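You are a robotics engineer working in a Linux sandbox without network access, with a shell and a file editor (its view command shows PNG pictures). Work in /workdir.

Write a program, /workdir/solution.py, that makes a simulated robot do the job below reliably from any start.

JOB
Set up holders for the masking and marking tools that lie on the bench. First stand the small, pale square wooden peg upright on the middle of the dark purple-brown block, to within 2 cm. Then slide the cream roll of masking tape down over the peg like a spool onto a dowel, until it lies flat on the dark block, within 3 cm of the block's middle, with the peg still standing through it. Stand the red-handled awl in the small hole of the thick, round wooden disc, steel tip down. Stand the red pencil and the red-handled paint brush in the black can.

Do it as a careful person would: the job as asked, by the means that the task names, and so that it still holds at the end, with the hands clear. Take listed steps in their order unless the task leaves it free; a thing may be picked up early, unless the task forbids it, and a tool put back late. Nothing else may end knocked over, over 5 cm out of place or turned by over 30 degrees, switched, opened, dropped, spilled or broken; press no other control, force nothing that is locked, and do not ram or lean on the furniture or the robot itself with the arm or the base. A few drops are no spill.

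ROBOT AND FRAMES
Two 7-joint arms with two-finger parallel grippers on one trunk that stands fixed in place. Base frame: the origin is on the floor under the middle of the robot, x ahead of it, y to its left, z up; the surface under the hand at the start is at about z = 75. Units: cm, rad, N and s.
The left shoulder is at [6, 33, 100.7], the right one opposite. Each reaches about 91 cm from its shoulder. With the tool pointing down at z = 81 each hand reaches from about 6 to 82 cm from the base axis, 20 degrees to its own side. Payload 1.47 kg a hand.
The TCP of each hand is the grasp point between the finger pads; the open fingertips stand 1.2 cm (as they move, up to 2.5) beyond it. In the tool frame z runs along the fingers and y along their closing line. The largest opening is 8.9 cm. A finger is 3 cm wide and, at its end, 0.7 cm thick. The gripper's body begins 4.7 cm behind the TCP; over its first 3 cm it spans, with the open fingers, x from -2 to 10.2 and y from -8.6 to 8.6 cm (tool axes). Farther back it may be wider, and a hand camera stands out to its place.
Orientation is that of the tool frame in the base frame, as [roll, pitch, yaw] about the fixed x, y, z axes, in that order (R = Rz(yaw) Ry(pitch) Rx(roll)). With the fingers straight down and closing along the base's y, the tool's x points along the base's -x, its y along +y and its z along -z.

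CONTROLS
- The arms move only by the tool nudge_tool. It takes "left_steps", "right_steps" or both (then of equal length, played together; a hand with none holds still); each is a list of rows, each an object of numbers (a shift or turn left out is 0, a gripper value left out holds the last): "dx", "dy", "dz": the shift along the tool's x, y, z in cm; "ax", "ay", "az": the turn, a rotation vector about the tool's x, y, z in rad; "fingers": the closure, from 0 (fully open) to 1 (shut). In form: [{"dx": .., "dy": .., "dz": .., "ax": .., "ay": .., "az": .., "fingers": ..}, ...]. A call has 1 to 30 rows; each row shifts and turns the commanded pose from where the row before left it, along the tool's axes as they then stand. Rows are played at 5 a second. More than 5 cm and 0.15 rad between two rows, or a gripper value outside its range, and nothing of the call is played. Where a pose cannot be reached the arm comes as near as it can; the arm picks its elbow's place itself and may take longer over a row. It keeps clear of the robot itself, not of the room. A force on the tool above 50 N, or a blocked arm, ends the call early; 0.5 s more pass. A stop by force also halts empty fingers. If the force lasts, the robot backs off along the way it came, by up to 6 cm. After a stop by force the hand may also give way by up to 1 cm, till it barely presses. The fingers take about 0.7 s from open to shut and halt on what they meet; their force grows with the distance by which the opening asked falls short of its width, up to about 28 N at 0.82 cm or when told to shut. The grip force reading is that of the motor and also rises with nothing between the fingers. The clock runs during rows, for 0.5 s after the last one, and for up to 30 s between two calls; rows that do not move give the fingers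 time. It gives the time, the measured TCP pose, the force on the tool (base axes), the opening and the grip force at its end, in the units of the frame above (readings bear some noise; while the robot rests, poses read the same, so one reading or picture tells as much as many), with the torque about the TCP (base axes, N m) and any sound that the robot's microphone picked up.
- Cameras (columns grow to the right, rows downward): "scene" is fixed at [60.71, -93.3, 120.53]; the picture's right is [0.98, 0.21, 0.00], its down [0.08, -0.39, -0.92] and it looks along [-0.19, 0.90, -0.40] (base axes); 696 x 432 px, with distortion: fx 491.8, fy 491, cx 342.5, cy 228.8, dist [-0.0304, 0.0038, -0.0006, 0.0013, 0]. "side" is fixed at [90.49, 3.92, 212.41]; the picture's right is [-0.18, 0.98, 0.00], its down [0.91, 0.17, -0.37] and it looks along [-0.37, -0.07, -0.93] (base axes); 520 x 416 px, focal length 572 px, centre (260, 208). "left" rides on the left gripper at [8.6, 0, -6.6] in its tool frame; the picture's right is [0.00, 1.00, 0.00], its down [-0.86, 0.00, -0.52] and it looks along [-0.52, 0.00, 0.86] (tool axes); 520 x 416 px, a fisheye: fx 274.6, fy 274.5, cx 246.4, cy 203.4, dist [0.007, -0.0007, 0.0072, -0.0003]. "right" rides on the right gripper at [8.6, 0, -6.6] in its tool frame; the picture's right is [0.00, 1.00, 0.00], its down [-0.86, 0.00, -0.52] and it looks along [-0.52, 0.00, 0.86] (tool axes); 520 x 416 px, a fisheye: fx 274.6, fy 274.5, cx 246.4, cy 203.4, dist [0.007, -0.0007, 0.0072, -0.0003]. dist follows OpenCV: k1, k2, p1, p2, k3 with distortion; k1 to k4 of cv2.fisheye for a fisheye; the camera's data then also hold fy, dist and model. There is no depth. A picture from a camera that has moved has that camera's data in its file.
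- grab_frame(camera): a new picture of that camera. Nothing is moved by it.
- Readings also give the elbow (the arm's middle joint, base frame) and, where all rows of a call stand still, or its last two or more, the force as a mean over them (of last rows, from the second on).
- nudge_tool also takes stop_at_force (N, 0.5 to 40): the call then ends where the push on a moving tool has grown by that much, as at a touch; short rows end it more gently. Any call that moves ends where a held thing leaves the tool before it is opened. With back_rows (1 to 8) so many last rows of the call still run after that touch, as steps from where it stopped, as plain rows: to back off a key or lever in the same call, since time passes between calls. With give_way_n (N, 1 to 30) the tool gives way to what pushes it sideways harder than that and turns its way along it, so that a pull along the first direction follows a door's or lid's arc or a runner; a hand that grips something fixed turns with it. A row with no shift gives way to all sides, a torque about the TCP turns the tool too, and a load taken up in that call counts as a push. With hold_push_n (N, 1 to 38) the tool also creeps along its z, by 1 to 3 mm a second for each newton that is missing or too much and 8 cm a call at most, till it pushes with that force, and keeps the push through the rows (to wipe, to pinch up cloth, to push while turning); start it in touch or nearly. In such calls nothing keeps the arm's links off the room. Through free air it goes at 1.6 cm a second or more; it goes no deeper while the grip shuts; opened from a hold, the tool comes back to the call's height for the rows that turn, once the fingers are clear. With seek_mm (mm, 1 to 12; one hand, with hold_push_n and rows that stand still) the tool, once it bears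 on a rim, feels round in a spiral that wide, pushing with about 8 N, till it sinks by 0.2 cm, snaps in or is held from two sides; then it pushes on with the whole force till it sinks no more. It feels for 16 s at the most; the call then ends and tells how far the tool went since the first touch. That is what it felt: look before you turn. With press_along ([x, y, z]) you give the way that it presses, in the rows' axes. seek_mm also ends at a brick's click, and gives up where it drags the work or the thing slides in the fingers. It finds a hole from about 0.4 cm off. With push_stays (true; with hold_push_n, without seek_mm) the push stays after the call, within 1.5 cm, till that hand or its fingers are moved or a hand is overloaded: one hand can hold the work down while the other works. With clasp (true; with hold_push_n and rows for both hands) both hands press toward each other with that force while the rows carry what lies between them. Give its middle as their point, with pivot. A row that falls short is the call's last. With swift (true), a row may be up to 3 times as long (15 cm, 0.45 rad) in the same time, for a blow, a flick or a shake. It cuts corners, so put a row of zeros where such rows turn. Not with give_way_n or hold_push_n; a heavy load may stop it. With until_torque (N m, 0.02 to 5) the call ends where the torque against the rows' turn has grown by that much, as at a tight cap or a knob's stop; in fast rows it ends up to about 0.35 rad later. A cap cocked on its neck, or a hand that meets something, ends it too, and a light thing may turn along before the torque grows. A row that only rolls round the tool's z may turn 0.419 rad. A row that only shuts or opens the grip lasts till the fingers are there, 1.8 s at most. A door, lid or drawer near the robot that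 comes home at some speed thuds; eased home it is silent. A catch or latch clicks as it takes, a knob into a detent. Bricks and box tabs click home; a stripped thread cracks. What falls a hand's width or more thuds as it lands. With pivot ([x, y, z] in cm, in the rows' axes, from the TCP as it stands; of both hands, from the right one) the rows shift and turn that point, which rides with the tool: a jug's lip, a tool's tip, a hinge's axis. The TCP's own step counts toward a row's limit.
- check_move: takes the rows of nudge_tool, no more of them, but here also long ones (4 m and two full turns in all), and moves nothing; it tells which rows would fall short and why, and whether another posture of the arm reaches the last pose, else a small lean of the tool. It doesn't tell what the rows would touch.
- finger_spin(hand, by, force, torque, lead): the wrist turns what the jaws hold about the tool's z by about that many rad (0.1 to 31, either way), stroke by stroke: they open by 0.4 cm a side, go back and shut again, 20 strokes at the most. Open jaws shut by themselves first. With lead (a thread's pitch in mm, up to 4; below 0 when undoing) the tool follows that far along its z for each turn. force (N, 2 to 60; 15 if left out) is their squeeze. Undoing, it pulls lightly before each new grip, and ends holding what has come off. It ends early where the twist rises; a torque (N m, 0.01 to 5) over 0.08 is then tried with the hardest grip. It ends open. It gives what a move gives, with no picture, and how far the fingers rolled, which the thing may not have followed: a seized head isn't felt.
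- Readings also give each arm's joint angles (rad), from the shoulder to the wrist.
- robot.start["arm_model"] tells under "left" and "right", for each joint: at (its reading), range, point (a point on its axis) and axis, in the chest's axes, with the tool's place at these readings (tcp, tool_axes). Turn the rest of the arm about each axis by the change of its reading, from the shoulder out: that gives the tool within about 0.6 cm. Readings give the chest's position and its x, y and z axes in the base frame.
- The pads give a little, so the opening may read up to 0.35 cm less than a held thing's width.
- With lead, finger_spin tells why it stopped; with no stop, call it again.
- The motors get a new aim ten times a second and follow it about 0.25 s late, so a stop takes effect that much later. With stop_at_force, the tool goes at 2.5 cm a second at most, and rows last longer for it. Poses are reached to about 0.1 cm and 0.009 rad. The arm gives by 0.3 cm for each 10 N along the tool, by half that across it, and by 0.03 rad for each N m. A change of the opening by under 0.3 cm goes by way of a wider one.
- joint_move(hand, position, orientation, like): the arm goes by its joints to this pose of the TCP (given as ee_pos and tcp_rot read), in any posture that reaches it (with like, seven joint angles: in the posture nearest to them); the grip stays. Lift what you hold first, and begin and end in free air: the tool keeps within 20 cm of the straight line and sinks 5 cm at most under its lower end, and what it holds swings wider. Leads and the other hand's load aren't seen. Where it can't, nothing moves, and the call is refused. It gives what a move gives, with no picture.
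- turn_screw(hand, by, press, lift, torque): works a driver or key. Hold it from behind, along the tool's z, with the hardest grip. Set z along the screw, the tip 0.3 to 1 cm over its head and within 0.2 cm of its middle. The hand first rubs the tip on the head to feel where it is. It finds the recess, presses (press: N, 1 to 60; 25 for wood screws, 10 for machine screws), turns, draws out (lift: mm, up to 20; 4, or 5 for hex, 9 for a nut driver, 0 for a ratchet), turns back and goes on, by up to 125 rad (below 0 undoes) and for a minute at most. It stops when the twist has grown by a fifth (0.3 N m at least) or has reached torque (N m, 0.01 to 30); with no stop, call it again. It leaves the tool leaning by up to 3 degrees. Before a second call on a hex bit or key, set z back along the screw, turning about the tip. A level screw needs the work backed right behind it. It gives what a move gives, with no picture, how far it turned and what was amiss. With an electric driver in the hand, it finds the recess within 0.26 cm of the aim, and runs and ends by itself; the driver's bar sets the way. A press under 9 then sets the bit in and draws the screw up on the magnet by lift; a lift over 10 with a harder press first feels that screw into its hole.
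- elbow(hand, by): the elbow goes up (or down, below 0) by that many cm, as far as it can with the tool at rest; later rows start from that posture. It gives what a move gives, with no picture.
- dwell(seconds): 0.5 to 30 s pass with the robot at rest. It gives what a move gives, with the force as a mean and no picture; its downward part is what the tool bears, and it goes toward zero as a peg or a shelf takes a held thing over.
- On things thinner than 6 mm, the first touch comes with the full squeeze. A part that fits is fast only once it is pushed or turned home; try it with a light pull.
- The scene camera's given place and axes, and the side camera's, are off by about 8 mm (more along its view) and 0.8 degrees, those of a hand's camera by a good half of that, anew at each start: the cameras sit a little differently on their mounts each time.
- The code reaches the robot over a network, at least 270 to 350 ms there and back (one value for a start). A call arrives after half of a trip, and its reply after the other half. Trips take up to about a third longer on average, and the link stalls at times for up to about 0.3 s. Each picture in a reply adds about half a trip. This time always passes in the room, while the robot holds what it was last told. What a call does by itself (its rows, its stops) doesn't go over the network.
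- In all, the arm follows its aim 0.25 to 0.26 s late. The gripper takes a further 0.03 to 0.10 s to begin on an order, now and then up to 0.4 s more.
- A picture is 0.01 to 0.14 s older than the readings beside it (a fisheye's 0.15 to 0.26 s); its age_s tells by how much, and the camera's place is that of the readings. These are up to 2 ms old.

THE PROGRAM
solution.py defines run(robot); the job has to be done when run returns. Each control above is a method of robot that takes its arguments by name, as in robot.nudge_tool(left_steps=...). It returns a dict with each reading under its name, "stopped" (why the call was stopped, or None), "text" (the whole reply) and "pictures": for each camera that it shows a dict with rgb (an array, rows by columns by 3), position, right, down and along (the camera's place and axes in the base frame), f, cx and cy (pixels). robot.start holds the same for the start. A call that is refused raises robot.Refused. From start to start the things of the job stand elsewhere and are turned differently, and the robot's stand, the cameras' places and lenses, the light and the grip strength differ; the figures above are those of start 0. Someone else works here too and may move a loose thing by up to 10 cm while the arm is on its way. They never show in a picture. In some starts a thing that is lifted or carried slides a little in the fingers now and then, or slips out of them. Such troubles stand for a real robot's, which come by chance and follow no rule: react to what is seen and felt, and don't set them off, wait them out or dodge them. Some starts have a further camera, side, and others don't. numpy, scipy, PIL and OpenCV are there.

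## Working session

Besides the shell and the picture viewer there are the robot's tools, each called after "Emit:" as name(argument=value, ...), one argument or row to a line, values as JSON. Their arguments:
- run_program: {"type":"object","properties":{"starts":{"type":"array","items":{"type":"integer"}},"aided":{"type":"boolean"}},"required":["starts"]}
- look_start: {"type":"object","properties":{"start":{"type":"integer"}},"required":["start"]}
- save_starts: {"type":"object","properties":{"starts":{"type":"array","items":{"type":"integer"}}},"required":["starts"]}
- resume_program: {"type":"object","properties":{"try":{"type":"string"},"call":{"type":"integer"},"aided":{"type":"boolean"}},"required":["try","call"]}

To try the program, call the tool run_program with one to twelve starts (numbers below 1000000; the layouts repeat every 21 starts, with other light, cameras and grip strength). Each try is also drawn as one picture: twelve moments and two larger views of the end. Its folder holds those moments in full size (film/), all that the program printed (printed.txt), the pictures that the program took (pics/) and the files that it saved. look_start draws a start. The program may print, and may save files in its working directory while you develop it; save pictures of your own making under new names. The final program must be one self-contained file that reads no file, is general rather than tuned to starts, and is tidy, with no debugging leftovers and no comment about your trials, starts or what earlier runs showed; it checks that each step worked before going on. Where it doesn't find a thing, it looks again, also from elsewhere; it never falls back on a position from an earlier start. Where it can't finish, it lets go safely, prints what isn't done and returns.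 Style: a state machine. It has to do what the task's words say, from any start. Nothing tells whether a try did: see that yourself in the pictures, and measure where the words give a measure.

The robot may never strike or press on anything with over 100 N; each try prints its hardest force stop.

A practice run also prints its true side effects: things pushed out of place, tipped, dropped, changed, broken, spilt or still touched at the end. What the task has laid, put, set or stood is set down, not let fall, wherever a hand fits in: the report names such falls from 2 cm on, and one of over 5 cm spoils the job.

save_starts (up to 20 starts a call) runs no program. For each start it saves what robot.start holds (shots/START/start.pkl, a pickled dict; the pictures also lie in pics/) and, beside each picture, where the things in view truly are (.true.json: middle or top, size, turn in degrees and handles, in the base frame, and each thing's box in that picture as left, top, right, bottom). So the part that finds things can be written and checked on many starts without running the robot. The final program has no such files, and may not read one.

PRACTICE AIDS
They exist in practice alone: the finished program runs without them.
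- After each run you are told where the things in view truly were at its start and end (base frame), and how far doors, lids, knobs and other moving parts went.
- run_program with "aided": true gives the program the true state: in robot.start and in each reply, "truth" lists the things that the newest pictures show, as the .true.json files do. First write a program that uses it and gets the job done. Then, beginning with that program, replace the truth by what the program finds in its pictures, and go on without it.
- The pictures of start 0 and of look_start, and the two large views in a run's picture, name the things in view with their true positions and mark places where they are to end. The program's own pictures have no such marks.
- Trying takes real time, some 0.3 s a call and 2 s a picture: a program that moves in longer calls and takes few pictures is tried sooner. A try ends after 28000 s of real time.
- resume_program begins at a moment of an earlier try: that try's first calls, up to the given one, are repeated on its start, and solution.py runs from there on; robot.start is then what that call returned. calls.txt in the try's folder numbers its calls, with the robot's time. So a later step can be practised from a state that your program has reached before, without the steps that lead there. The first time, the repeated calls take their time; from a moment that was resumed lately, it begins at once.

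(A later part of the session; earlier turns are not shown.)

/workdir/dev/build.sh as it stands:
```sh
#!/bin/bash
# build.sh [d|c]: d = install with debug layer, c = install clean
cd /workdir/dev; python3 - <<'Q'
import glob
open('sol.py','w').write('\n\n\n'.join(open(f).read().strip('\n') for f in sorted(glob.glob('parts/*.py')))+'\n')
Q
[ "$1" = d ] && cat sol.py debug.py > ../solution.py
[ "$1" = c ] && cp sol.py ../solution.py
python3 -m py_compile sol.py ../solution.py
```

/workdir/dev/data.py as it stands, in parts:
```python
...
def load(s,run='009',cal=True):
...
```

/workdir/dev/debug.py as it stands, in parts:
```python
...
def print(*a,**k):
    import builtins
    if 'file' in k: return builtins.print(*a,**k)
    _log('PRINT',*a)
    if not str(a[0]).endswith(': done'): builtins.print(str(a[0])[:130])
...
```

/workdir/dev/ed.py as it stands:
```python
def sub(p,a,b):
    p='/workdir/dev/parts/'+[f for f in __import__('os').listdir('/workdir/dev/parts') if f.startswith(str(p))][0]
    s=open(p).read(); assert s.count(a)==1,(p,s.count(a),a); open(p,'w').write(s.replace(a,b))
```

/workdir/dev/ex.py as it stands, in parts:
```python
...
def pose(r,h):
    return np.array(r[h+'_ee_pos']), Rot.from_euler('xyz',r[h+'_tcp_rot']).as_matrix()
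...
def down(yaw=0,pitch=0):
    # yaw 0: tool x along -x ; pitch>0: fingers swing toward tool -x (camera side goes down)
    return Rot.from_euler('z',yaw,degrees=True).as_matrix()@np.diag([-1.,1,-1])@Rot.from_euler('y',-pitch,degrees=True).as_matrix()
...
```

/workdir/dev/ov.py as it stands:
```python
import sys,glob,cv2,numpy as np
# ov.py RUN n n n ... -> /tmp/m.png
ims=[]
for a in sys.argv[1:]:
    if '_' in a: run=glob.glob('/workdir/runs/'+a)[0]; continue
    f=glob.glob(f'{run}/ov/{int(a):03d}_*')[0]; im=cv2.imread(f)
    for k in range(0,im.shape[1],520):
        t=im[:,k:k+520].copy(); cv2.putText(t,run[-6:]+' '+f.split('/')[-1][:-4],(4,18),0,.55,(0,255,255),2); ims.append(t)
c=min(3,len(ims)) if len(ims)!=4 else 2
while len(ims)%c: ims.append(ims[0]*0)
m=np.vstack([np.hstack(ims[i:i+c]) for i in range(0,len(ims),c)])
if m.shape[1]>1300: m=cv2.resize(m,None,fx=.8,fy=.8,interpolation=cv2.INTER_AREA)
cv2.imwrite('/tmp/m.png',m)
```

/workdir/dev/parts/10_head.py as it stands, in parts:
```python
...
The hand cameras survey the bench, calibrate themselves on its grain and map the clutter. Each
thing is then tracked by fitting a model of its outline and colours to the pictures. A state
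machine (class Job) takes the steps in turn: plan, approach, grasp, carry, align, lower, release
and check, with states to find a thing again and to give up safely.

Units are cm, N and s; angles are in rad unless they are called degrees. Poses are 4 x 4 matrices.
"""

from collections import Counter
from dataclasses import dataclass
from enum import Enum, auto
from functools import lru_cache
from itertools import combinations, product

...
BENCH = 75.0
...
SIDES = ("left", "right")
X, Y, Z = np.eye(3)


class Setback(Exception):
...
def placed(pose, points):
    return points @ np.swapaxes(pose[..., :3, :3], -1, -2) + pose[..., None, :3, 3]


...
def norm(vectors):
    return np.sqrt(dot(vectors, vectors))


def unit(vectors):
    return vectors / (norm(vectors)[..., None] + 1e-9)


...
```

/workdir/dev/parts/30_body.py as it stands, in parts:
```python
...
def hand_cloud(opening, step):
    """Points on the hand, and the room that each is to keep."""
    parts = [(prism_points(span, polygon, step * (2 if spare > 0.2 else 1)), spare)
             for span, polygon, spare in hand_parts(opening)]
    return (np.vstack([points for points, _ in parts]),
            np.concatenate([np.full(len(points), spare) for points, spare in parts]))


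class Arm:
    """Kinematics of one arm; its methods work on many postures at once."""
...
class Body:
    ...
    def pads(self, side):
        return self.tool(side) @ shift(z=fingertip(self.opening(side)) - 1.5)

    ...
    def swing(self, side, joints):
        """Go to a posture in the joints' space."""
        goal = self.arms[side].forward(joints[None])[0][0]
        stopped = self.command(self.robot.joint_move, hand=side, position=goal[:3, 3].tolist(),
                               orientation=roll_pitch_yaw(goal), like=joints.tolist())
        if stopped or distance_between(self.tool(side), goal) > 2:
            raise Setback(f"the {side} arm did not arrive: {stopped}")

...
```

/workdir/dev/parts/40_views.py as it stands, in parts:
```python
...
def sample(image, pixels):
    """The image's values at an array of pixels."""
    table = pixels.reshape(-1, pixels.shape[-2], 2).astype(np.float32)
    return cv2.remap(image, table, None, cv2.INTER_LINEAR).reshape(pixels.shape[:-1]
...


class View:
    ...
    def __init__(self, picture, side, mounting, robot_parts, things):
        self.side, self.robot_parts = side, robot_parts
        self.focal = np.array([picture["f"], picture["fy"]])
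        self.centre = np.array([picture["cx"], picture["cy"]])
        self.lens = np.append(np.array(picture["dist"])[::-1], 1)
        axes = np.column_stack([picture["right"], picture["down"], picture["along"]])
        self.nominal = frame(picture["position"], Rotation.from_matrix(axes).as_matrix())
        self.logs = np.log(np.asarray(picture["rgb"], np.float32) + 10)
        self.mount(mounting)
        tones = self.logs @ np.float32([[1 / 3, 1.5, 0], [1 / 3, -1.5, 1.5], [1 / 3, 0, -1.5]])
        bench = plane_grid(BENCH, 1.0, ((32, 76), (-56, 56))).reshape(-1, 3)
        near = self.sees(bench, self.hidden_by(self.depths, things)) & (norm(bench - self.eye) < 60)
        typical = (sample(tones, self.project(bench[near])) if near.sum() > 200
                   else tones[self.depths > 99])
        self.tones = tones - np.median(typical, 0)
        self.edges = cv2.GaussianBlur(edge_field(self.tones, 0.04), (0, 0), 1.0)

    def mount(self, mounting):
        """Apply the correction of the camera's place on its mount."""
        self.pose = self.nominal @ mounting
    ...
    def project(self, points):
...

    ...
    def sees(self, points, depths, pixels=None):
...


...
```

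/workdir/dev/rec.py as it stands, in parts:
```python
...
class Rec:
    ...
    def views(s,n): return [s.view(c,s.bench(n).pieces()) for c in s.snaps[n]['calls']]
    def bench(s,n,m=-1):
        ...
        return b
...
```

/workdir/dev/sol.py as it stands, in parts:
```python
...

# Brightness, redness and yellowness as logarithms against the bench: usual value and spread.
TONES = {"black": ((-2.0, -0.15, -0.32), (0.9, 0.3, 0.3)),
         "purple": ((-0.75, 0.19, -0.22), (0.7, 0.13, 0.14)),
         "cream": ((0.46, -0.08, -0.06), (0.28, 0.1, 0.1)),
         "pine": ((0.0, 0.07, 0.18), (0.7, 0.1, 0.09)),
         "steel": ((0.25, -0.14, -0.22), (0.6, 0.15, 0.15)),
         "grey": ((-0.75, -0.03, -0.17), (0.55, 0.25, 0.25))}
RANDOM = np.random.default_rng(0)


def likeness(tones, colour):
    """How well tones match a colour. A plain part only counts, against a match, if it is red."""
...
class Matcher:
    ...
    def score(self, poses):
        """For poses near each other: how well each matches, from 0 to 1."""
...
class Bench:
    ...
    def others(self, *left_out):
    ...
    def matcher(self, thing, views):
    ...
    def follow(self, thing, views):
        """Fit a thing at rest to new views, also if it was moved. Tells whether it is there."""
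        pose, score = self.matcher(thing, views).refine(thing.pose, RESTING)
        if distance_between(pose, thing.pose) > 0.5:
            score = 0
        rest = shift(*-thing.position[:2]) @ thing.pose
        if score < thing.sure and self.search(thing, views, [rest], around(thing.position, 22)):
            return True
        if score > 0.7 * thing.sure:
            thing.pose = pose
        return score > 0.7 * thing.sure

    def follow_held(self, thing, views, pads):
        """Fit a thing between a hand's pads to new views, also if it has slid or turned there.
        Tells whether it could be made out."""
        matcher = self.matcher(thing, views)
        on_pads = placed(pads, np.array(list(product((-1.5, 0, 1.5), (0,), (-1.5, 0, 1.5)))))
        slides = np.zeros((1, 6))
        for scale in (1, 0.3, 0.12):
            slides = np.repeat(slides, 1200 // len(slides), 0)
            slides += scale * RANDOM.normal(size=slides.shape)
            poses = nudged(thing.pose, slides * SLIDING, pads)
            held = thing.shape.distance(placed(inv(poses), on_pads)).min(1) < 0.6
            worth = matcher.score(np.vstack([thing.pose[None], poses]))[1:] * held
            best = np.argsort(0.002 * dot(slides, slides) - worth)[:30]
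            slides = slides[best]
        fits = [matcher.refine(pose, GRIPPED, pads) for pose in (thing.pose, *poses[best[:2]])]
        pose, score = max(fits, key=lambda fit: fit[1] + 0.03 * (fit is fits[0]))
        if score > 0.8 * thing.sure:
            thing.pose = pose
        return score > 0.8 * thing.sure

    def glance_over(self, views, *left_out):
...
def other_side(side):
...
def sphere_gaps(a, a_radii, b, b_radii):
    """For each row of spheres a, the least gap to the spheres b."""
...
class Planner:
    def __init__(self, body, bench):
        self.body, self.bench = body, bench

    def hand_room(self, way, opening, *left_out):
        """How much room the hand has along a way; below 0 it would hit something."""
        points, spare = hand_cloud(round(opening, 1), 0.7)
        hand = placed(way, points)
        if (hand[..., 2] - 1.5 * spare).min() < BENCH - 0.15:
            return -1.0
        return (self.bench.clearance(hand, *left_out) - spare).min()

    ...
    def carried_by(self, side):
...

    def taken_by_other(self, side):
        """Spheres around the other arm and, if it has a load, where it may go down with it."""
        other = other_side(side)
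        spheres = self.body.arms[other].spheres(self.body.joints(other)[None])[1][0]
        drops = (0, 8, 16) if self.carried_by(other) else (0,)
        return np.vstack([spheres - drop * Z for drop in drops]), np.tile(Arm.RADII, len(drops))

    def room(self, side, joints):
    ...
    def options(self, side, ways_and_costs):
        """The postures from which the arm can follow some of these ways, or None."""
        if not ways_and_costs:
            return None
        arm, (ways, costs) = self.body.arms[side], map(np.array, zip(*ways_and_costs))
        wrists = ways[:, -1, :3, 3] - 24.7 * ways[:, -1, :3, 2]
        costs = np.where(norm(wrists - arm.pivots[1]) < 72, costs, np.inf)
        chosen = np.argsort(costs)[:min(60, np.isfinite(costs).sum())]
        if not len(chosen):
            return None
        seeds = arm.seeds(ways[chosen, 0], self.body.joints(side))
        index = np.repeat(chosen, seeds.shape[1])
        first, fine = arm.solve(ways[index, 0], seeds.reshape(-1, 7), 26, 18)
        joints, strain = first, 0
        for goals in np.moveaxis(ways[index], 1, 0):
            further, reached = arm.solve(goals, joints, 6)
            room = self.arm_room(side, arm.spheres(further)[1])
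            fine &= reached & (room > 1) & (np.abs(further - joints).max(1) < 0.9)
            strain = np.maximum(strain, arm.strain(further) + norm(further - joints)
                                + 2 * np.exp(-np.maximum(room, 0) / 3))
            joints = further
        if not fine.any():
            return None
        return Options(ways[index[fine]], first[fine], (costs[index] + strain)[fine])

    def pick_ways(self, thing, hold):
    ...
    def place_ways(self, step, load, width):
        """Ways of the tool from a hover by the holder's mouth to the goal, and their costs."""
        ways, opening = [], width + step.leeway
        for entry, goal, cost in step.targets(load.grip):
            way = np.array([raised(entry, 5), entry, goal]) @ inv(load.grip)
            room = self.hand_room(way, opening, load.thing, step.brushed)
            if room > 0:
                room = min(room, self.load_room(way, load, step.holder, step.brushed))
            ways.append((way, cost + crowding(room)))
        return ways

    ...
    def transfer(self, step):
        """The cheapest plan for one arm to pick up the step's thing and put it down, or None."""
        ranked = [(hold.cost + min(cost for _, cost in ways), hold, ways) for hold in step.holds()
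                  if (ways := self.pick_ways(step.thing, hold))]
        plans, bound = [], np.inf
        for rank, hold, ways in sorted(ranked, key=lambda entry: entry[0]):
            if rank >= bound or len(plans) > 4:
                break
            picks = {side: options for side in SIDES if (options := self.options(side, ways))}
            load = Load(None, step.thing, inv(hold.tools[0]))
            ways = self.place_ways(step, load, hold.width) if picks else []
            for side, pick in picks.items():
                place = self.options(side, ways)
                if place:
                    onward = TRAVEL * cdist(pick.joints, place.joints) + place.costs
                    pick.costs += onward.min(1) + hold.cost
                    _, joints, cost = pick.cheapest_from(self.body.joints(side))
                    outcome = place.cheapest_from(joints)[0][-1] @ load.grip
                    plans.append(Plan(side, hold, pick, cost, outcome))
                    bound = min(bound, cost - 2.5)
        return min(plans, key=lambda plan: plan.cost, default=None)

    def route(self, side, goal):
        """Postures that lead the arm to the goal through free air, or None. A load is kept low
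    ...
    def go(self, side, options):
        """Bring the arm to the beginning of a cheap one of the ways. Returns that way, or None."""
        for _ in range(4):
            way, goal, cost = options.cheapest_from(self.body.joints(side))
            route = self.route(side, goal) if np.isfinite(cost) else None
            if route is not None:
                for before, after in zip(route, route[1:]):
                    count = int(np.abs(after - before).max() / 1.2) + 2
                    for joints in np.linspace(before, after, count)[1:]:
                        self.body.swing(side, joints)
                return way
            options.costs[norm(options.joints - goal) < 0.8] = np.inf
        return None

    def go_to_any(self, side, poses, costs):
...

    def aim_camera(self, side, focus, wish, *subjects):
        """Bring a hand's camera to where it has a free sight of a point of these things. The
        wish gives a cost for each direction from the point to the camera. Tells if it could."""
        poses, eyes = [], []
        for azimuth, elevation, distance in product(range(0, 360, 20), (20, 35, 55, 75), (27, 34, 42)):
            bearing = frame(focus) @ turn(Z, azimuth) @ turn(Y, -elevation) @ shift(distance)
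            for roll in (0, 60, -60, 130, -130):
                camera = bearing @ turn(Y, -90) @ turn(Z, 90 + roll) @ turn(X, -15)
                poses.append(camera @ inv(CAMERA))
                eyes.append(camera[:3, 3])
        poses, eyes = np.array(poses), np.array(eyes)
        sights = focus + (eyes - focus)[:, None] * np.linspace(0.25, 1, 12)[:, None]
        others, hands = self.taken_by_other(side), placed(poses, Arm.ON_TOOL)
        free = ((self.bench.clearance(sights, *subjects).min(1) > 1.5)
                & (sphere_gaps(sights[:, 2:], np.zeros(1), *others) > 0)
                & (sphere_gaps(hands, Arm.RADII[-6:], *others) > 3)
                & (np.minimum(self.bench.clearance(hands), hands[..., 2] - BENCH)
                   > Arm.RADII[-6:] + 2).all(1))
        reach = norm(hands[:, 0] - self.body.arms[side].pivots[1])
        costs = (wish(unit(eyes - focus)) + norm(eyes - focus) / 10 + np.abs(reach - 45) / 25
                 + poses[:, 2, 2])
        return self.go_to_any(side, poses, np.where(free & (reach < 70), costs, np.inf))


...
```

```bash
cd /workdir/dev; bash build.sh; cat > t_held.py <<'E'
from rec import *
import time
for name,ns in [a.split(':') for a in sys.argv[1:]]:
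    R=Rec('011_start'+name)
    for n in (map(int,ns.split(',')) if ns else [k for k,s in R.snaps.items() if s['tag']=='grip' and len(s['calls'])==2]):
        s=R.snaps[n]; b=R.bench(n); t=b[s['name']]; old=t.pose; t.pose=s['before']; V=R.views(n); side=s['load'][0]
        body=R.body(s['calls'][-1]); t0=time.time(); r=b.follow_held(t,V,body.pads(side)); tr=s['truth'].get(t.name)
        e=lambda p:np.round(p[:3,3]-tr['centre'],2)
        m=b.matcher(t,V)
        print(name,n,t.name,len(V),r,'score %.2f (old %.2f)'%(m.score(t.pose[None])[0],m.score(old[None])[0]),'err new',e(t.pose),'old',e(old),'before',e(s['before']),'age',s['calls'][-1]-tr['call'],'%.1fs'%(time.time()-t0))
E
python3 t_held.py 216: 213: 217:
```

```text
216 13 peg 2 True score 0.55 (old 0.34) err new [-0.08  0.05  0.07] old [0.2 0.1 1.8] before [-0.23  0.25  2.12] age 0 0.9s
216 15 peg 2 True score 0.55 (old 0.34) err new [-0.21  0.09 -0.  ] old [0.38 0.01 1.83] before [ 0.37 -0.01  1.85] age 0 1.0s
216 17 peg 2 True score 0.55 (old 0.34) err new [-0.15  0.1  -0.09] old [0.38 0.06 1.67] before [0.43 0.03 1.73] age 0 0.9s
216 19 peg 2 True score 0.55 (old 0.33) err new [-0.12  0.07  0.02] old [0.32 0.03 1.69] before [0.38 0.01 1.73] age 0 0.9s
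216 21 peg 2 True score 0.54 (old 0.30) err new [-0.1   0.01  0.05] old [0.24 0.04 1.59] before [0.28 0.04 1.61] age 0 1.1s
216 23 peg 2 True score 0.56 (old 0.27) err new [-0.17  0.08 -0.05] old [0.36 0.03 2.07] before [0.27 0.01 1.63] age 0 1.0s
216 25 peg 2 True score 0.57 (old 0.34) err new [-0.23  0.12 -0.03] old [ 0.48 -0.06  1.63] before [ 0.6  -0.02  2.06] age 0 0.9s
216 27 peg 2 True score 0.55 (old 0.33) err new [-0.16  0.13 -0.02] old [0.3  0.11 1.64] before [0.29 0.06 1.65] age 0 1.0s
216 29 peg 2 True score 0.55 (old 0.34) err new [-0.13  0.17 -0.05] old [0.41 0.14 1.69] before [0.31 0.14 1.61] age 0 1.0s
216 31 peg 2 True score 0.53 (old 0.34) err new [-0.1   0.17  0.05] old [0.46 0.14 1.81] before [0.43 0.17 1.72] age 0 1.0s
213 13 peg 2 True score 0.50 (old 0.50) err new [-0.09 -0.03  0.17] old [-0.04  0.02  0.2 ] before [-0.51 -0.32  2.81] age 0 0.9s
213 15 peg 2 True score 0.57 (old 0.56) err new [0.09 0.22 0.  ] old [0.08 0.21 0.07] before [-0.06  0.05  0.63] age 0 0.9s
213 17 peg 2 True score 0.56 (old 0.57) err new [0.17 0.12 0.01] old [ 0.12  0.13 -0.08] before [ 0.16  0.13 -0.04] age 0 0.9s
213 24 tape 2 True score 0.61 (old 0.61) err new [ 0.19 -0.04  0.18] old [ 0.19 -0.04  0.18] before [ 0.3  -0.07  0.35] age 0 0.6s
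213 26 tape 2 True score 0.71 (old 0.71) err new [0.07 0.07 0.09] old [0.08 0.06 0.09] before [0.15 0.04 0.05] age 0 0.6s
213 28 tape 2 True score 0.70 (old 0.70) err new [0.16 0.04 0.12] old [0.16 0.04 0.12] before [0.13 0.   0.23] age 0 0.6s
213 37 awl 2 True score 0.71 (old 0.71) err new [0.01 0.17 0.38] old [0.   0.18 0.38] before [-0.01  0.08  0.33] age 0 0.7s
213 39 awl 2 True score 0.69 (old 0.70) err new [-0.03  0.12  0.24] old [-0.09  0.15  0.28] before [0.03 0.17 0.34] age 0 0.7s
213 41 awl 2 True score 0.69 (old 0.68) err new [-0.13  0.15  0.3 ] old [-0.14  0.16  0.3 ] before [-0.14  0.16  0.3 ] age 0 0.6s
213 43 awl 2 True score 0.73 (old 0.73) err new [-0.08  0.14  0.3 ] old [-0.09  0.14  0.31] before [-0.07  0.15  0.28] age 0 0.6s
213 60 pencil 2 True score 0.77 (old 0.77) err new [-0.01  0.06 -0.08] old [ 0.01  0.06 -0.08] before [ 0.36 -0.62 -0.02] age 0 0.7s
213 62 pencil 2 True score 0.77 (old 0.77) err new [ 0.05  0.02 -0.19] old [ 0.05  0.03 -0.18] before [ 0.02  0.1  -0.21] age 0 0.6s
213 69 brush 2 True score 0.66 (old 0.66) err new [0.06 0.23 0.06] old [0.06 0.21 0.07] before [-0.14 -0.69  0.23] age 0 0.7s
213 71 brush 2 True score 0.64 (old 0.64) err new [-0.04  0.12 -0.28] old [-0.18  0.13 -0.23] before [ 0.09  0.29 -0.01] age 0 0.7s
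213 73 brush 2 True score 0.65 (old 0.65) err new [-0.2   0.16 -0.27] old [-0.19  0.16 -0.33] before [-0.19  0.14 -0.25] age 0 0.7s
213 75 brush 2 True score 0.67 (old 0.67) err new [-0.13  0.17 -0.15] old [-0.07  0.16 -0.17] before [-0.2   0.1  -0.35] age 0 0.7s
213 77 brush 2 True score 0.66 (old 0.67) err new [-0.03  0.1  -0.21] old [ 0.07  0.07 -0.37] before [-0.03  0.18 -0.14] age 0 0.7s
213 79 brush 2 True score 0.66 (old 0.66) err new [-0.06  0.1  -0.38] old [ 0.02  0.1  -0.39] before [ 0.03  0.07 -0.4 ] age 0 0.7s
213 81 brush 2 True score 0.69 (old 0.69) err new [ 0.09  0.13 -0.1 ] old [-0.07  0.16 -0.09] before [ 0.02  0.07 -0.39] age 0 0.7s
213 83 brush 2 True score 0.68 (old 0.67) err new [-0.07  0.12 -0.22] old [ 0.08  0.11 -0.2 ] before [-0.05  0.23 -0.05] age 0 0.7s
213 85 brush 2 True score 0.68 (old 0.67) err new [ 0.14  0.13 -0.18] old [ 0.14  0.13 -0.31] before [ 0.08  0.12 -0.18] age 0 0.7s
217 18 peg 2 True score 0.56 (old 0.57) err new [0.01 0.01 0.02] old [-0.01  0.03  0.03] before [ 0.18  0.03 -0.09] age 0 0.9s
217 20 peg 2 True score 0.58 (old 0.58) err new [-0.01  0.11  0.02] old [-0.02  0.11  0.03] before [ 0.    0.09 -0.02] age 0 0.9s
217 27 tape 2 True score 0.51 (old 0.51) err new [0.05 0.07 0.05] old [0.04 0.07 0.05] before [0.1  0.03 0.04] age 0 0.6s
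217 29 tape 2 False score 0.38 (old 0.38) err new [0.01 0.05 0.12] old [-0.01  0.04  0.07] before [0.01 0.05 0.12] age 0 0.6s
217 31 tape 2 False score 0.37 (old 0.38) err new [0.03 0.04 0.04] old [0.06 0.09 0.09] before [0.03 0.04 0.04] age 0 0.6s
217 44 awl 2 True score 0.71 (old 0.71) err new [-0.21  0.08  0.16] old [-0.21  0.08  0.17] before [0.12 0.31 0.23] age 0 0.7s
217 46 awl 2 True score 0.73 (old 0.73) err new [-0.14  0.05  0.15] old [-0.13  0.06  0.15] before [-0.16  0.01  0.15] age 0 0.7s
217 48 awl 2 True score 0.76 (old 0.75) err new [-0.17  0.06  0.13] old [-0.16  0.06  0.14] before [-0.15  0.07  0.13] age 0 0.6s
217 56 pencil 2 False score 0.32 (old 0.32) err new [ 4.76  4.14 -3.2 ] old [ 4.76  4.14 -3.2 ] before [ 4.76  4.14 -3.2 ] age 0 0.7s
217 58 pencil 2 False score 0.33 (old 0.74) err new [ 4.77  4.18 -3.21] old [ 0.12 -1.2   0.03] before [ 4.77  4.18 -3.21] age 0 0.7s
217 60 pencil 2 True score 0.54 (old 0.43) err new [ 0.06 -0.07 -0.77] old [ 0.73 -0.34 -1.12] before [ 0.86 -0.45 -0.7 ] age 0 0.7s
217 62 pencil 2 True score 0.47 (old 0.46) err new [ 0.69 -0.37 -1.46] old [ 0.63 -0.32 -1.35] before [ 0.7  -0.38 -1.1 ] age 0 0.7s
217 63 pencil 2 True score 0.43 (old 0.43) err new [ 0.9  -0.22 -1.34] old [ 0.67 -0.26 -1.41] before [ 0.63 -0.36 -1.35] age 0 0.6s
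217 70 brush 2 True score 0.57 (old 0.58) err new [-0.08  0.11 -0.45] old [-0.07  0.1  -0.44] before [-0.07 -0.64 -0.77] age 0 0.7s
217 72 brush 2 True score 0.60 (old 0.60) err new [ 0.12  0.01 -0.41] old [ 0.02  0.02 -0.5 ] before [-0.06  0.14 -0.57] age 0 0.8s
```

```bash
cd /workdir/dev; python3 ov.py 011_start217 29 62; grep -n -E "^\[(1[6-9][0-9]|2[0-2][0-9]) " ../runs/011_start217/log.txt | grep -v "joint\|nudge" | cut -c1-220 | head -50
```

```text
221:[161 364s]  #45 follow disc True [0.62] moved [-0.05, 0.02, 0.0] 0.0deg at [43.53, -17.7, 77.3] x[1.0, 0.0, 0.0] z[0.0, 0.0, 1.0] | true+0 err [-0.27, 0.1, 0.0] yaw 123.0 tilt 0
222:[161 364s]  #46 grip awl True [0.73] moved [0.03, 0.04, -0.01] 0.5deg at [43.57, -17.74, 87.75] x[0.0, 0.0, -1.0] | true+0 err [-0.13, 0.06, 0.15] yaw -16.0 tilt 0
224:[164 368s]  #47 follow disc True [0.61] moved [0.0, 0.0, 0.0] 0.0deg at [43.53, -17.7, 77.3] x[1.0, 0.0, 0.0] z[0.0, 0.0, 1.0] | true+0 err [-0.27, 0.1, 0.0] yaw 123.0 tilt 0
225:[164 368s]  #48 grip awl True [0.75] moved [-0.01, -0.01, 0.01] 0.1deg at [43.54, -17.74, 87.84] x[0.0, 0.0, -1.0] | true+0 err [-0.16, 0.06, 0.14] yaw -16.0 tilt 0
226:[164 368s]  grip [-3.2, 0.19, 2.18] x [-1.0, 0.0, 0.01] z [-0.01, -0.05, -1.0] goal [45.11, -16.25, 87.23]
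227:[164 368s]  cpu 4
228:[164 368s] == lower stand the awl in the disc
231:[166 375s] == release stand the awl in the disc
235:[169 381s] == inspect stand the awl in the disc
239:[172 388s]  aim right True d 27 dir [0.44, -0.37, 0.82]
241:[174 392s]  aim right True d 27 dir [-0.1, 0.56, 0.82]
242:[175 392s]  #49 search disc False [0.56, 0.19, 0.15] moved [0.0, 0.0, 0.0] 0.0deg at [43.53, -17.7, 77.3] x[1.0, 0.0, 0.0] z[0.0, 0.0, 1.0] | true+0 err [-0.27, 0.1, 0.0] yaw 123.0 tilt 0
243:[175 392s]  #50 follow disc True [0.56, 0.56, 0.19, 0.15] moved [0.13, -0.17, 0.0] 0.0deg at [43.65, -17.87, 77.3] x[1.0, 0.0, 0.0] z[0.0, 0.0, 1.0] | true+0 err [-0.15, -0.07, 0.0] yaw 123.0 tilt 0
244:[175 392s]  #51 locate awl True (0.56, [0.56, 0.56, 0.76]) moved [-0.11, -0.81, -0.02] 8.4deg at [43.42, -18.51, 83.98] x[0.04, 0.14, -0.99] | true+0 err [-0.08, -0.01, -0.02] yaw -15.0 tilt 8
245:[175 392s] PRINT stand the awl in the disc: done
246:[175 392s]  cpu 4
247:[175 392s] == choose stand the awl in the disc
248:[175 392s]  plan stand the pencil in the can: right hold 0.8 cost 6.1 open 2.6 z [0.0, 0.0, -1.0] room 2.3
249:[175 392s]  cpu 11
250:[175 392s] == approach stand the pencil in the can
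253:[178 409s]  #52 follow pencil True [0.84] moved [-0.08, -0.11, 0.0] 0.2deg at [59.41, -50.2, 75.33] x[-0.88, -0.47, 0.0] | true+0 err [-0.19, -0.1, -0.07] yaw -152.0 tilt 0
255:[180 416s]  #53 follow pencil True [0.65] moved [0.01, -0.06, 0.0] 0.2deg at [59.42, -50.26, 75.33] x[-0.88, -0.47, 0.0] | true+0 err [-0.18, -0.16, -0.07] yaw -152.0 tilt 0
256:[180 416s] == grasp stand the pencil in the can
263:[187 429s]  #54 grip pencil True [0.22, 0.55] moved [4.81, 2.8, -4.63] 57.8deg at [64.25, -47.49, 84.61] x[-0.48, -0.23, -0.85] | true+0 err [4.65, 2.71, -4.69] yaw -152.0 tilt 3
264:[187 429s]  grip [-0.54, -0.19, 6.82] x [-0.53, -0.03, 0.85] z [-0.85, 0.0, -0.53] goal [64.8, -47.38, 77.52]
265:[187 429s] == carry stand the pencil in the can
267:[188 433s] == align stand the pencil in the can
270:[190 438s]  aim left True d 27 dir [-0.72, 0.6, 0.34]
271:[192 438s]  #55 follow can True [0.72] moved [0.01, 0.04, 0.0] 0.0deg at [62.26, -30.14, 81.0] x[1.0, 0.0, 0.0] z[0.0, 0.0, 1.0] | true+0 err [-0.04, 0.06, 0.0] yaw 72.0 tilt 0
272:[192 438s]  #56 grip pencil False [0.31, 0.31] moved [0.0, 0.0, 0.0] 0.0deg at [63.16, -29.46, 101.7] x[-0.24, -0.2, -0.95] | true+0 err [4.76, 4.14, -3.2] yaw -139.0 tilt 15
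273:[192 438s] !! SETBACK the pencil cannot be made out in the hand
274:[192 438s] PRINT ALIGN: the pencil cannot be made out in the hand
275:[192 438s] == recover stand the pencil in the can
276:[192 438s] == carry stand the pencil in the can
280:[195 450s]  cpu 3
281:[195 450s] == align stand the pencil in the can
284:[197 457s]  aim left True d 27 dir [-0.72, 0.61, 0.34]
285:[199 457s]  #57 follow can True [0.71] moved [0.0, -0.02, 0.0] 0.0deg at [62.25, -30.16, 81.0] x[1.0, 0.0, 0.0] z[0.0, 0.0, 1.0] | true+0 err [-0.05, 0.04, 0.0] yaw 72.0 tilt 0
286:[199 457s]  #58 grip pencil True [0.32, 0.76] moved [-4.65, -5.37, 3.23] 59.5deg at [58.52, -34.8, 104.93] x[-0.67, -0.71, -0.22] | true+0 err [0.12, -1.2, 0.03] yaw -139.0 tilt 15
287:[199 457s]  grip [-6.57, 0.98, 2.01] x [-0.99, 0.1, -0.02] z [0.01, -0.08, -1.0] goal [62.26, -30.13, 90.34]
288:[199 457s] == carry stand the pencil in the can
292:[202 471s] == align stand the pencil in the can
295:[204 477s]  aim left True d 27 dir [-0.77, 0.28, 0.57]
296:[206 477s]  #59 follow can True [0.74] moved [0.04, 0.13, 0.0] 0.0deg at [62.29, -30.03, 81.0] x[1.0, 0.0, 0.0] z[0.0, 0.0, 1.0] | true+0 err [-0.01, 0.17, 0.0] yaw 72.0 tilt 0
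297:[206 477s]  #60 grip pencil True [0.42] moved [-0.13, 0.11, -0.43] 1.2deg at [60.93, -28.64, 101.28] x[-0.05, -0.3, -0.95] | true+0 err [0.73, -0.34, -1.12] yaw -119.0 tilt 73
299:[209 482s]  #61 follow can True [0.69] moved [-0.01, 0.01, 0.0] 0.0deg at [62.28, -30.02, 81.0] x[1.0, 0.0, 0.0] z[0.0, 0.0, 1.0] | true+0 err [-0.02, 0.18, 0.0] yaw 72.0 tilt 0
300:[209 482s]  #62 grip pencil True [0.49] moved [-0.07, 0.06, -0.24] 0.6deg at [61.03, -28.62, 96.45] x[-0.06, -0.29, -0.95] | true+0 err [0.63, -0.32, -1.35] yaw -120.0 tilt 73
301:[209 482s]  grip [-7.19, 0.84, 2.34] x [-1.0, 0.1, -0.01] z [0.0, -0.06, -1.0] goal [61.09, -28.71, 91.2]
302:[209 482s]  cpu 3
303:[209 482s] == lower stand the pencil in the can
```

View /tmp/m.png

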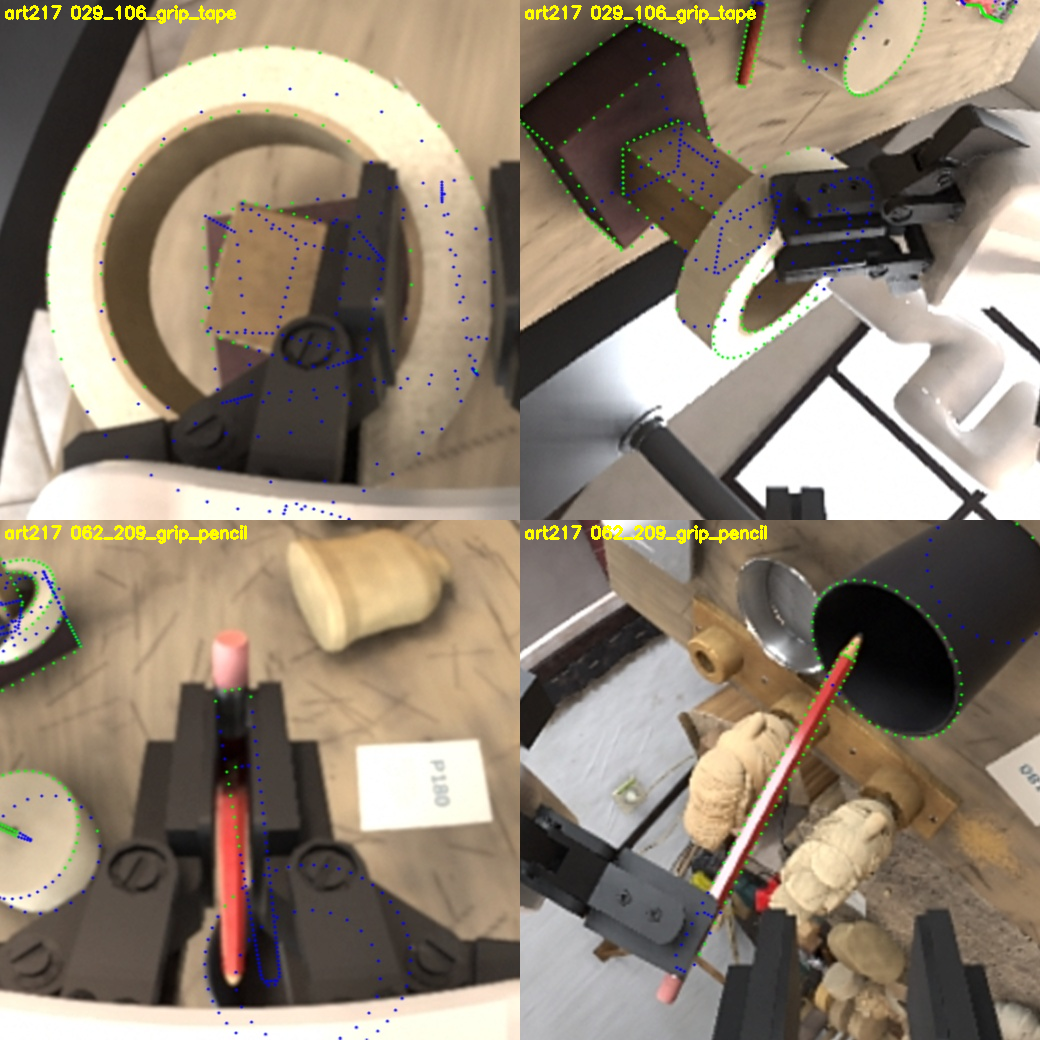

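```bash
cd /workdir/dev; cat > t_cream.py <<'E'
from rec import *
import glob
for d in sorted(glob.glob('/workdir/runs/011_*')):
    R=Rec(d.split('/')[-1]); 
    for nm in ('tape','disc'):
      out=[]
      ns=[k for k,s in R.snaps.items() if s['name']==nm and len(s['calls'])<=2 and s['tag'] in('grip','follow')]
      for n in ns[::2][:4]:
        b=R.bench(n); t=b[nm]; V=R.views(n); m=b.matcher(t,V)
        for v,dp in m.sights:
            sp=placed(t.pose,t.shape.spots); px=v.project(sp); ok=v.sees(sp,dp,px)
            if ok.sum()>3: out.append(np.r_[np.median(sample(v.tones,px)[ok],0),np.median(np.exp(sample(v.logs,px)[ok]).min(1))-10,likeness(sample(v.tones,px)[ok],'cream').mean()].round(2).tolist())
      print(d[-3:],nm,[o for o in out if o[4]<.5], 'of',len(out))
E
python3 t_cream.py
```

```text
210 tape [] of 0
210 disc [] of 0
211 tape [] of 4
211 disc [] of 3
212 tape [[0.5, -0.2199999988079071, -0.07000000029802322, 215.16000366210938, 0.4099999964237213]] of 4
212 disc [] of 5
213 tape [] of 4
213 disc [] of 4
214 tape [[0.8100000023841858, -0.20000000298023224, -0.28999999165534973, 254.5399932861328, 0.019999999552965164]] of 4
214 disc [] of 2
215 tape [] of 5
215 disc [] of 5
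216 tape [] of 0
216 disc [] of 0
217 tape [[0.5400000214576721, -0.23000000417232513, -0.10999999940395355, 219.22000122070312, 0.3400000035762787], [0.4699999988079071, -0.2199999988079071, -0.28999999165534973, 254.25, 0.07000000029802322]] of 4
217 disc [[0.25999999046325684, -0.1899999976158142, -0.15000000596046448, 231.3800048828125, 0.2800000011920929]] of 5
218 tape [] of 4
218 disc [] of 4
219 tape [[0.4300000071525574, -0.20000000298023224, -0.10000000149011612, 223.3300018310547, 0.3199999928474426]] of 4
219 disc [] of 4
220 tape [] of 4
220 disc [] of 4
221 tape [] of 4
221 disc [] of 4
```

```bash
cd /workdir/dev; cat > /tmp/e1.py <<'E'
from ed import sub
sub(40,'''        self.tones = tones - np.median(typical, 0)
        self.edges = cv2.GaussianBlur(edge_field(self.tones, 0.04), (0, 0), 1.0)
''','''        self.tones = tones - np.median(typical, 0)
        self.edges = cv2.GaussianBlur(edge_field(self.tones, 0.04), (0, 0), 1.0)
        glare = (picture["rgb"].max(-1) > 250) & (picture["rgb"].min(-1) > 200)
        self.tones[glare, 1:] = TONES["cream"][0][1:]
''')
sub(50,'''# Brightness, redness and yellowness as logarithms against the bench: usual value and spread.
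TONES = {"black": ((-2.0, -0.15, -0.32), (0.9, 0.3, 0.3)),
         "purple": ((-0.75, 0.19, -0.22), (0.7, 0.13, 0.14)),
         "cream": ((0.46, -0.08, -0.06), (0.28, 0.1, 0.1)),
         "pine": ((0.0, 0.07, 0.18), (0.7, 0.1, 0.09)),
         "steel": ((0.25, -0.14, -0.22), (0.6, 0.15, 0.15)),
         "grey": ((-0.75, -0.03, -0.17), (0.55, 0.25, 0.25))}
RANDOM = np.random.default_rng(0)


''','')
sub(40,'''pictures

def edge_field''','''pictures

# Brightness, redness and yellowness as logarithms against the bench: usual value and spread.
TONES = {"black": ((-2.0, -0.15, -0.32), (0.9, 0.3, 0.3)),
         "purple": ((-0.75, 0.19, -0.22), (0.7, 0.13, 0.14)),
         "cream": ((0.46, -0.08, -0.06), (0.28, 0.1, 0.1)),
         "pine": ((0.0, 0.07, 0.18), (0.7, 0.1, 0.09)),
         "steel": ((0.25, -0.14, -0.22), (0.6, 0.15, 0.15)),
         "grey": ((-0.75, -0.03, -0.17), (0.55, 0.25, 0.25))}


def edge_field''')
sub(10,'X, Y, Z = np.eye(3)\n','X, Y, Z = np.eye(3)\nRANDOM = np.random.default_rng(0)\n')
sub(60,'''        if score > 0.8 * thing.sure:
            thing.pose = pose
        return score > 0.8 * thing.sure
''','''        if score > 0.7 * thing.sure:
            thing.pose = pose
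        return score > 0.7 * thing.sure
''')
# ---- planner
sub(70,'''        self.body, self.bench = body, bench

    def hand_room(self, way, opening, *left_out):
        """How much room the hand has along a way; below 0 it would hit something."""
        points, spare = hand_cloud(round(opening, 1), 0.7)
        hand = placed(way, points)
        if (hand[..., 2] - 1.5 * spare).min() < BENCH - 0.15:
''','''        self.body, self.bench = body, bench
        self.shunned = {side: [] for side in SIDES}  # postures that did not serve

    def hand_room(self, way, opening, *left_out, floor=BENCH - 0.15):
        """How much room the hand has along a way; below 0 it would hit something."""
        points, spare = hand_cloud(round(opening, 1), 0.7)
        hand = placed(way, points)
        if (hand[..., 2] - 1.5 * spare).min() < floor:
''')
sub(70,'''        if not fine.any():
            return None
        return Options''','''        if not fine.any():
            return None
        strain += sum(3 * (norm(first - posture) < 0.8) for posture in self.shunned[side])
        return Options''')
sub(70,'''            room = self.hand_room(way, opening, load.thing, step.brushed)
''','''            room = self.hand_room(way, opening, load.thing, step.brushed, floor=BENCH - 0.7)
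''')
sub(70,'''        plans, bound = [], np.inf
        for rank, hold, ways in sorted(ranked, key=lambda entry: entry[0]):
            if rank >= bound or len(plans) > 4:
                break
''','''        plans, bound = [], np.inf
        for rank, hold, ways in sorted(ranked, key=lambda entry: entry[0]):
            if rank >= bound or len(plans) > 7:
                break
            if any(np.array_equal(hold.tools, plan.hold.tools) for plan in plans):
                continue
''')
sub(70,'''            if route is not None:
                for before, after in zip(route, route[1:]):
                    count = int(np.abs(after - before).max() / 1.2) + 2
                    for joints in np.linspace(before, after, count)[1:]:
                        self.body.swing(side, joints)
                return way
            options.costs[norm(options.joints - goal) < 0.8] = np.inf
        return None
''','''            if route is not None and self.travel(side, route):
                return way
            options.costs[norm(options.joints - goal) < 0.8] = np.inf
        return None

    def travel(self, side, route):
        """Swing from posture to posture. Tells whether the robot agreed to all of it."""
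        for before, after in zip(route, route[1:]):
            count = int(np.abs(after - before).max() / 1.2) + 2
            for joints in np.linspace(before, after, count)[1:]:
                try:
                    self.body.swing(side, joints)
                except Refusal:
                    self.shunned[side].append(route[-1])
                    return False
        return True
''')
sub(70,'''    def taken_by_other(self, side):
        """Spheres around the other arm and, if it has a load, where it may go down with it."""
        other = other_side(side)
        spheres = self.body.arms[other].spheres(self.body.joints(other)[None])[1][0]
        drops = (0, 8, 16) if self.carried_by(other) else (0,)
''','''    def taken_by_other(self, side):
        """Spheres around the other arm, followed by those that it may take up as it puts a load
        down."""
        other = other_side(side)
        spheres = self.body.arms[other].spheres(self.body.joints(other)[None])[1][0]
        drops = (0, 8, 16) if self.carried_by(other) else (0,)
''')
sub(70,'''    def aim_camera(self, side, focus, wish, *subjects):
        """Bring a hand's camera to where it has a free sight of a point of these things. The
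        wish gives a cost for each direction from the point to the camera. Tells if it could."""
        poses, eyes = [], []
        for azimuth, elevation, distance in product(range(0, 360, 20), (20, 35, 55, 75), (27, 34, 42)):
''','''    def aim_camera(self, side, focus, wish, used, *subjects):
        """Bring a hand's camera to where it has a free sight of a point of these things, away
        from the viewpoints already used. The wish gives a cost for each direction from the point
        to the camera. Tells whether it could."""
        poses, eyes = [], []
        for azimuth, elevation, distance in product(range(0, 360, 20), (30, 45, 60, 75),
                                                    (27, 33, 40, 50, 62)):
''')
sub(70,'''                & (sphere_gaps(sights[:, 2:], np.zeros(1), *others) > 0)
''','''                & (sphere_gaps(sights[:, 2:], np.zeros(1), others[0][:len(Arm.RADII)], Arm.RADII) > 1)
''')
sub(70,'''        costs = (wish(unit(eyes - focus)) + norm(eyes - focus) / 10 + np.abs(reach - 45) / 25
                 + poses[:, 2, 2])
''','''        ways = unit(eyes - focus)
        costs = (wish(ways) + sum(6 * np.maximum(ways @ unit(eye - focus), 0) ** 6 for eye in used)
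                 + norm(eyes - focus) / 8 + np.abs(reach - 45) / 25 + poses[:, 2, 2])
''')
E
PYTHONPATH=. python3 /tmp/e1.py; cat t_hole.py; grep -n "tip_beside" -r parts
```

```text
from rec import *
ims=[]
for run in sys.argv[1:]:
  for d in sorted(glob.glob(f'/workdir/runs/{run}*')):
    R=Rec(d.split('/')[-1]); L=open(d+'/log.txt').read().split('\n')
    for i,l in enumerate(L):
        if '== lower stand the awl' in l:
            c=int(l[1:].split()[0]); n=max(k for k,s in R.snaps.items() if s['calls'][-1]<=c); s=R.snaps[n]; P=s['poses']
            V=R.views(n); hole=P['disc'][:3,3]+2.3*Z; ok=not any('SETBACK' in x for x in L[i:i+5]); M=[tip_beside_hole(v,hole) for v in V]
            print(d[-7:],c,'ok  ' if ok else 'MISS',[m and round(m[1],2) for m in M])
            for v,m in zip(V,M):
                sight=unit(v.eye-hole); aside=unit(np.cross(Z,sight)); up=np.cross(sight,aside)
                g=hole+(np.arange(-30,31)*.04)[:,None]*aside+(np.arange(-30,85)*.04)[:,None,None]*up
                im=np.clip(np.exp(sample(v.logs,v.project(g)))-10,0,255).astype(np.uint8)[::-1,:,::-1]; im=cv2.resize(im,None,fx=1.6,fy=1.6)
                cv2.putText(im,'None' if m is None else f'{m[1]:.2f}',(2,178),0,.45,(0,120,0) if ok else (0,0,255),1); ims.append(im)
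c=14
while len(ims)%c: ims.append(ims[0]*0)
cv2.imwrite('/tmp/m.png',np.vstack([np.hstack(ims[i:i+c]) for i in range(0,len(ims),c)]))
parts/50_fitting.py:137:def tip_beside_hole(view, hole):
```

```bash
cd /workdir/runs; for t in peg tape awl pencil brush; do echo -n "$t: "; grep -h "locate $t" 01[01]_*/log.txt | sed -E 's/.*locate [a-z]+ (True|False) (.*) moved.*/\2/' | tr '\n' ' ' | cut -c1-700; echo; done; grep -h "locate \(pencil\|brush\)" 01[01]_*/log.txt | sed -E 's/.*locate ([a-z]+).* x(\[[^]]*\]).*err (.*)/\1 \2 \3/'
```

```text
peg: [0.54, 0.54, 0.6] [0.56, 0.56, 0.6] (0.61, [0.51, 0.54, 0.61]) [0.57, 0.59] [0.61, 0.58] [0.66, 0.62] [0.63, 0.61] [0.65, 0.65] [0.64, 0.63] (0.7, [0.5, 0.53, 0.7]) [0.63, 0.57] [0.65, 0.59] [0.59, 0.6] [0.6, 0.61] [0.65, 0.66] 

tape: (0.28, [0.28, 0.56, 0.84]) (0.31, [0.31, 0.47, 0.82]) (0.37, [0.37, 0.51, 0.82]) [0.41, 0.53, 0.81] (0.36, [0.36, 0.56, 0.78]) [0.48, 0.59, 0.79] (0.51, [0.42, 0.51, 0.82]) [0.42, 0.57, 0.76] [0.45, 0.51, 0.64] (0.39, [0.39, 0.56, 0.82]) [0.42, 0.54, 0.8] [0.45, 0.52, 0.82] [0.46, 0.57, 0.82] 

awl: [0.8] [0.62, 0.62, 0.72] [0.67, 0.67, 0.7] [0.69, 0.74] (0.69, [0.69, 0.76, 0.76]) [0.69, 0.75] [0.68, 0.73] [0.69, 0.72] [0.68, 0.77] (0.68, [0.68, 0.73, 0.73]) (0.56, [0.56, 0.56, 0.76]) [0.7, 0.75] [0.75, 0.76] [0.66, 0.74] 

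pencil: [0.7, 0.7, 0.56] [0.69, 0.69, 0.61] [0.66, 0.79] [0.69, 0.78] [0.71, 0.74] [0.71, 0.78] [0.66, 0.69] [0.7, 0.8] [0.66, 0.79] [0.73, 0.69] 

brush: [0.58, 0.58, 0.51] [0.62, 0.62, 0.6] [0.51, 0.71] [0.58, 0.66] [0.6, 0.71] [0.58, 0.74] [0.49, 0.56] [0.56, 0.53] [0.6, 0.68] 

pencil [0.26, 0.51, -0.82] [-0.09, -0.37, 0.69] yaw 72.0 tilt 58
brush [0.0, -0.02, -1.0] [0.13, 0.3, 0.14] yaw -18.0 tilt 90
pencil [-0.07, 0.41, 0.91] [-0.16, 0.06, 0.25] yaw 98.0 tilt 65
brush [0.1, -0.34, -0.93] [-0.37, 0.65, 0.3] yaw -69.0 tilt 65
pencil [-0.1, 0.57, -0.81] [0.01, 0.02, 0.12] yaw 100.0 tilt 56
brush [-0.46, 0.22, -0.86] [0.18, 0.16, 0.16] yaw 160.0 tilt 58
pencil [-0.12, -0.57, -0.82] [-0.07, 0.03, 0.09] yaw -102.0 tilt 109
brush [0.03, -0.01, -1.0] [-0.07, 0.03, 0.15] yaw 83.0 tilt 90
pencil [0.18, 0.54, -0.83] [-0.06, 0.12, -0.04] yaw 72.0 tilt 62
brush [-0.51, 0.17, -0.85] [-0.09, -0.11, 0.14] yaw 159.0 tilt 123
pencil [0.41, -0.4, -0.82] [-0.02, 0.02, -0.14] yaw -45.0 tilt 55
brush [-0.39, 0.27, -0.88] [-0.13, 0.12, 0.33] yaw 144.0 tilt 64
pencil [-0.55, -0.2, -0.81] [-0.12, -0.04, 0.2] yaw -159.0 tilt 85
brush [-0.12, 0.27, -0.95] [-0.5, 0.36, 0.44] yaw 101.0 tilt 102
pencil [-0.4, 0.41, -0.82] [-0.12, -0.06, 0.12] yaw 134.0 tilt 63
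brush [0.1, -0.14, -0.99] [0.04, -0.6, 0.66] yaw -40.0 tilt 98
pencil [-0.08, 0.58, -0.81] [-0.02, 0.07, 0.07] yaw 98.0 tilt 68
pencil [-0.17, 0.44, 0.88] [0.07, -0.28, 0.15] yaw 113.0 tilt 65
brush [0.28, -0.43, -0.86] [-0.32, 0.65, -0.07] yaw -53.0 tilt 61
```

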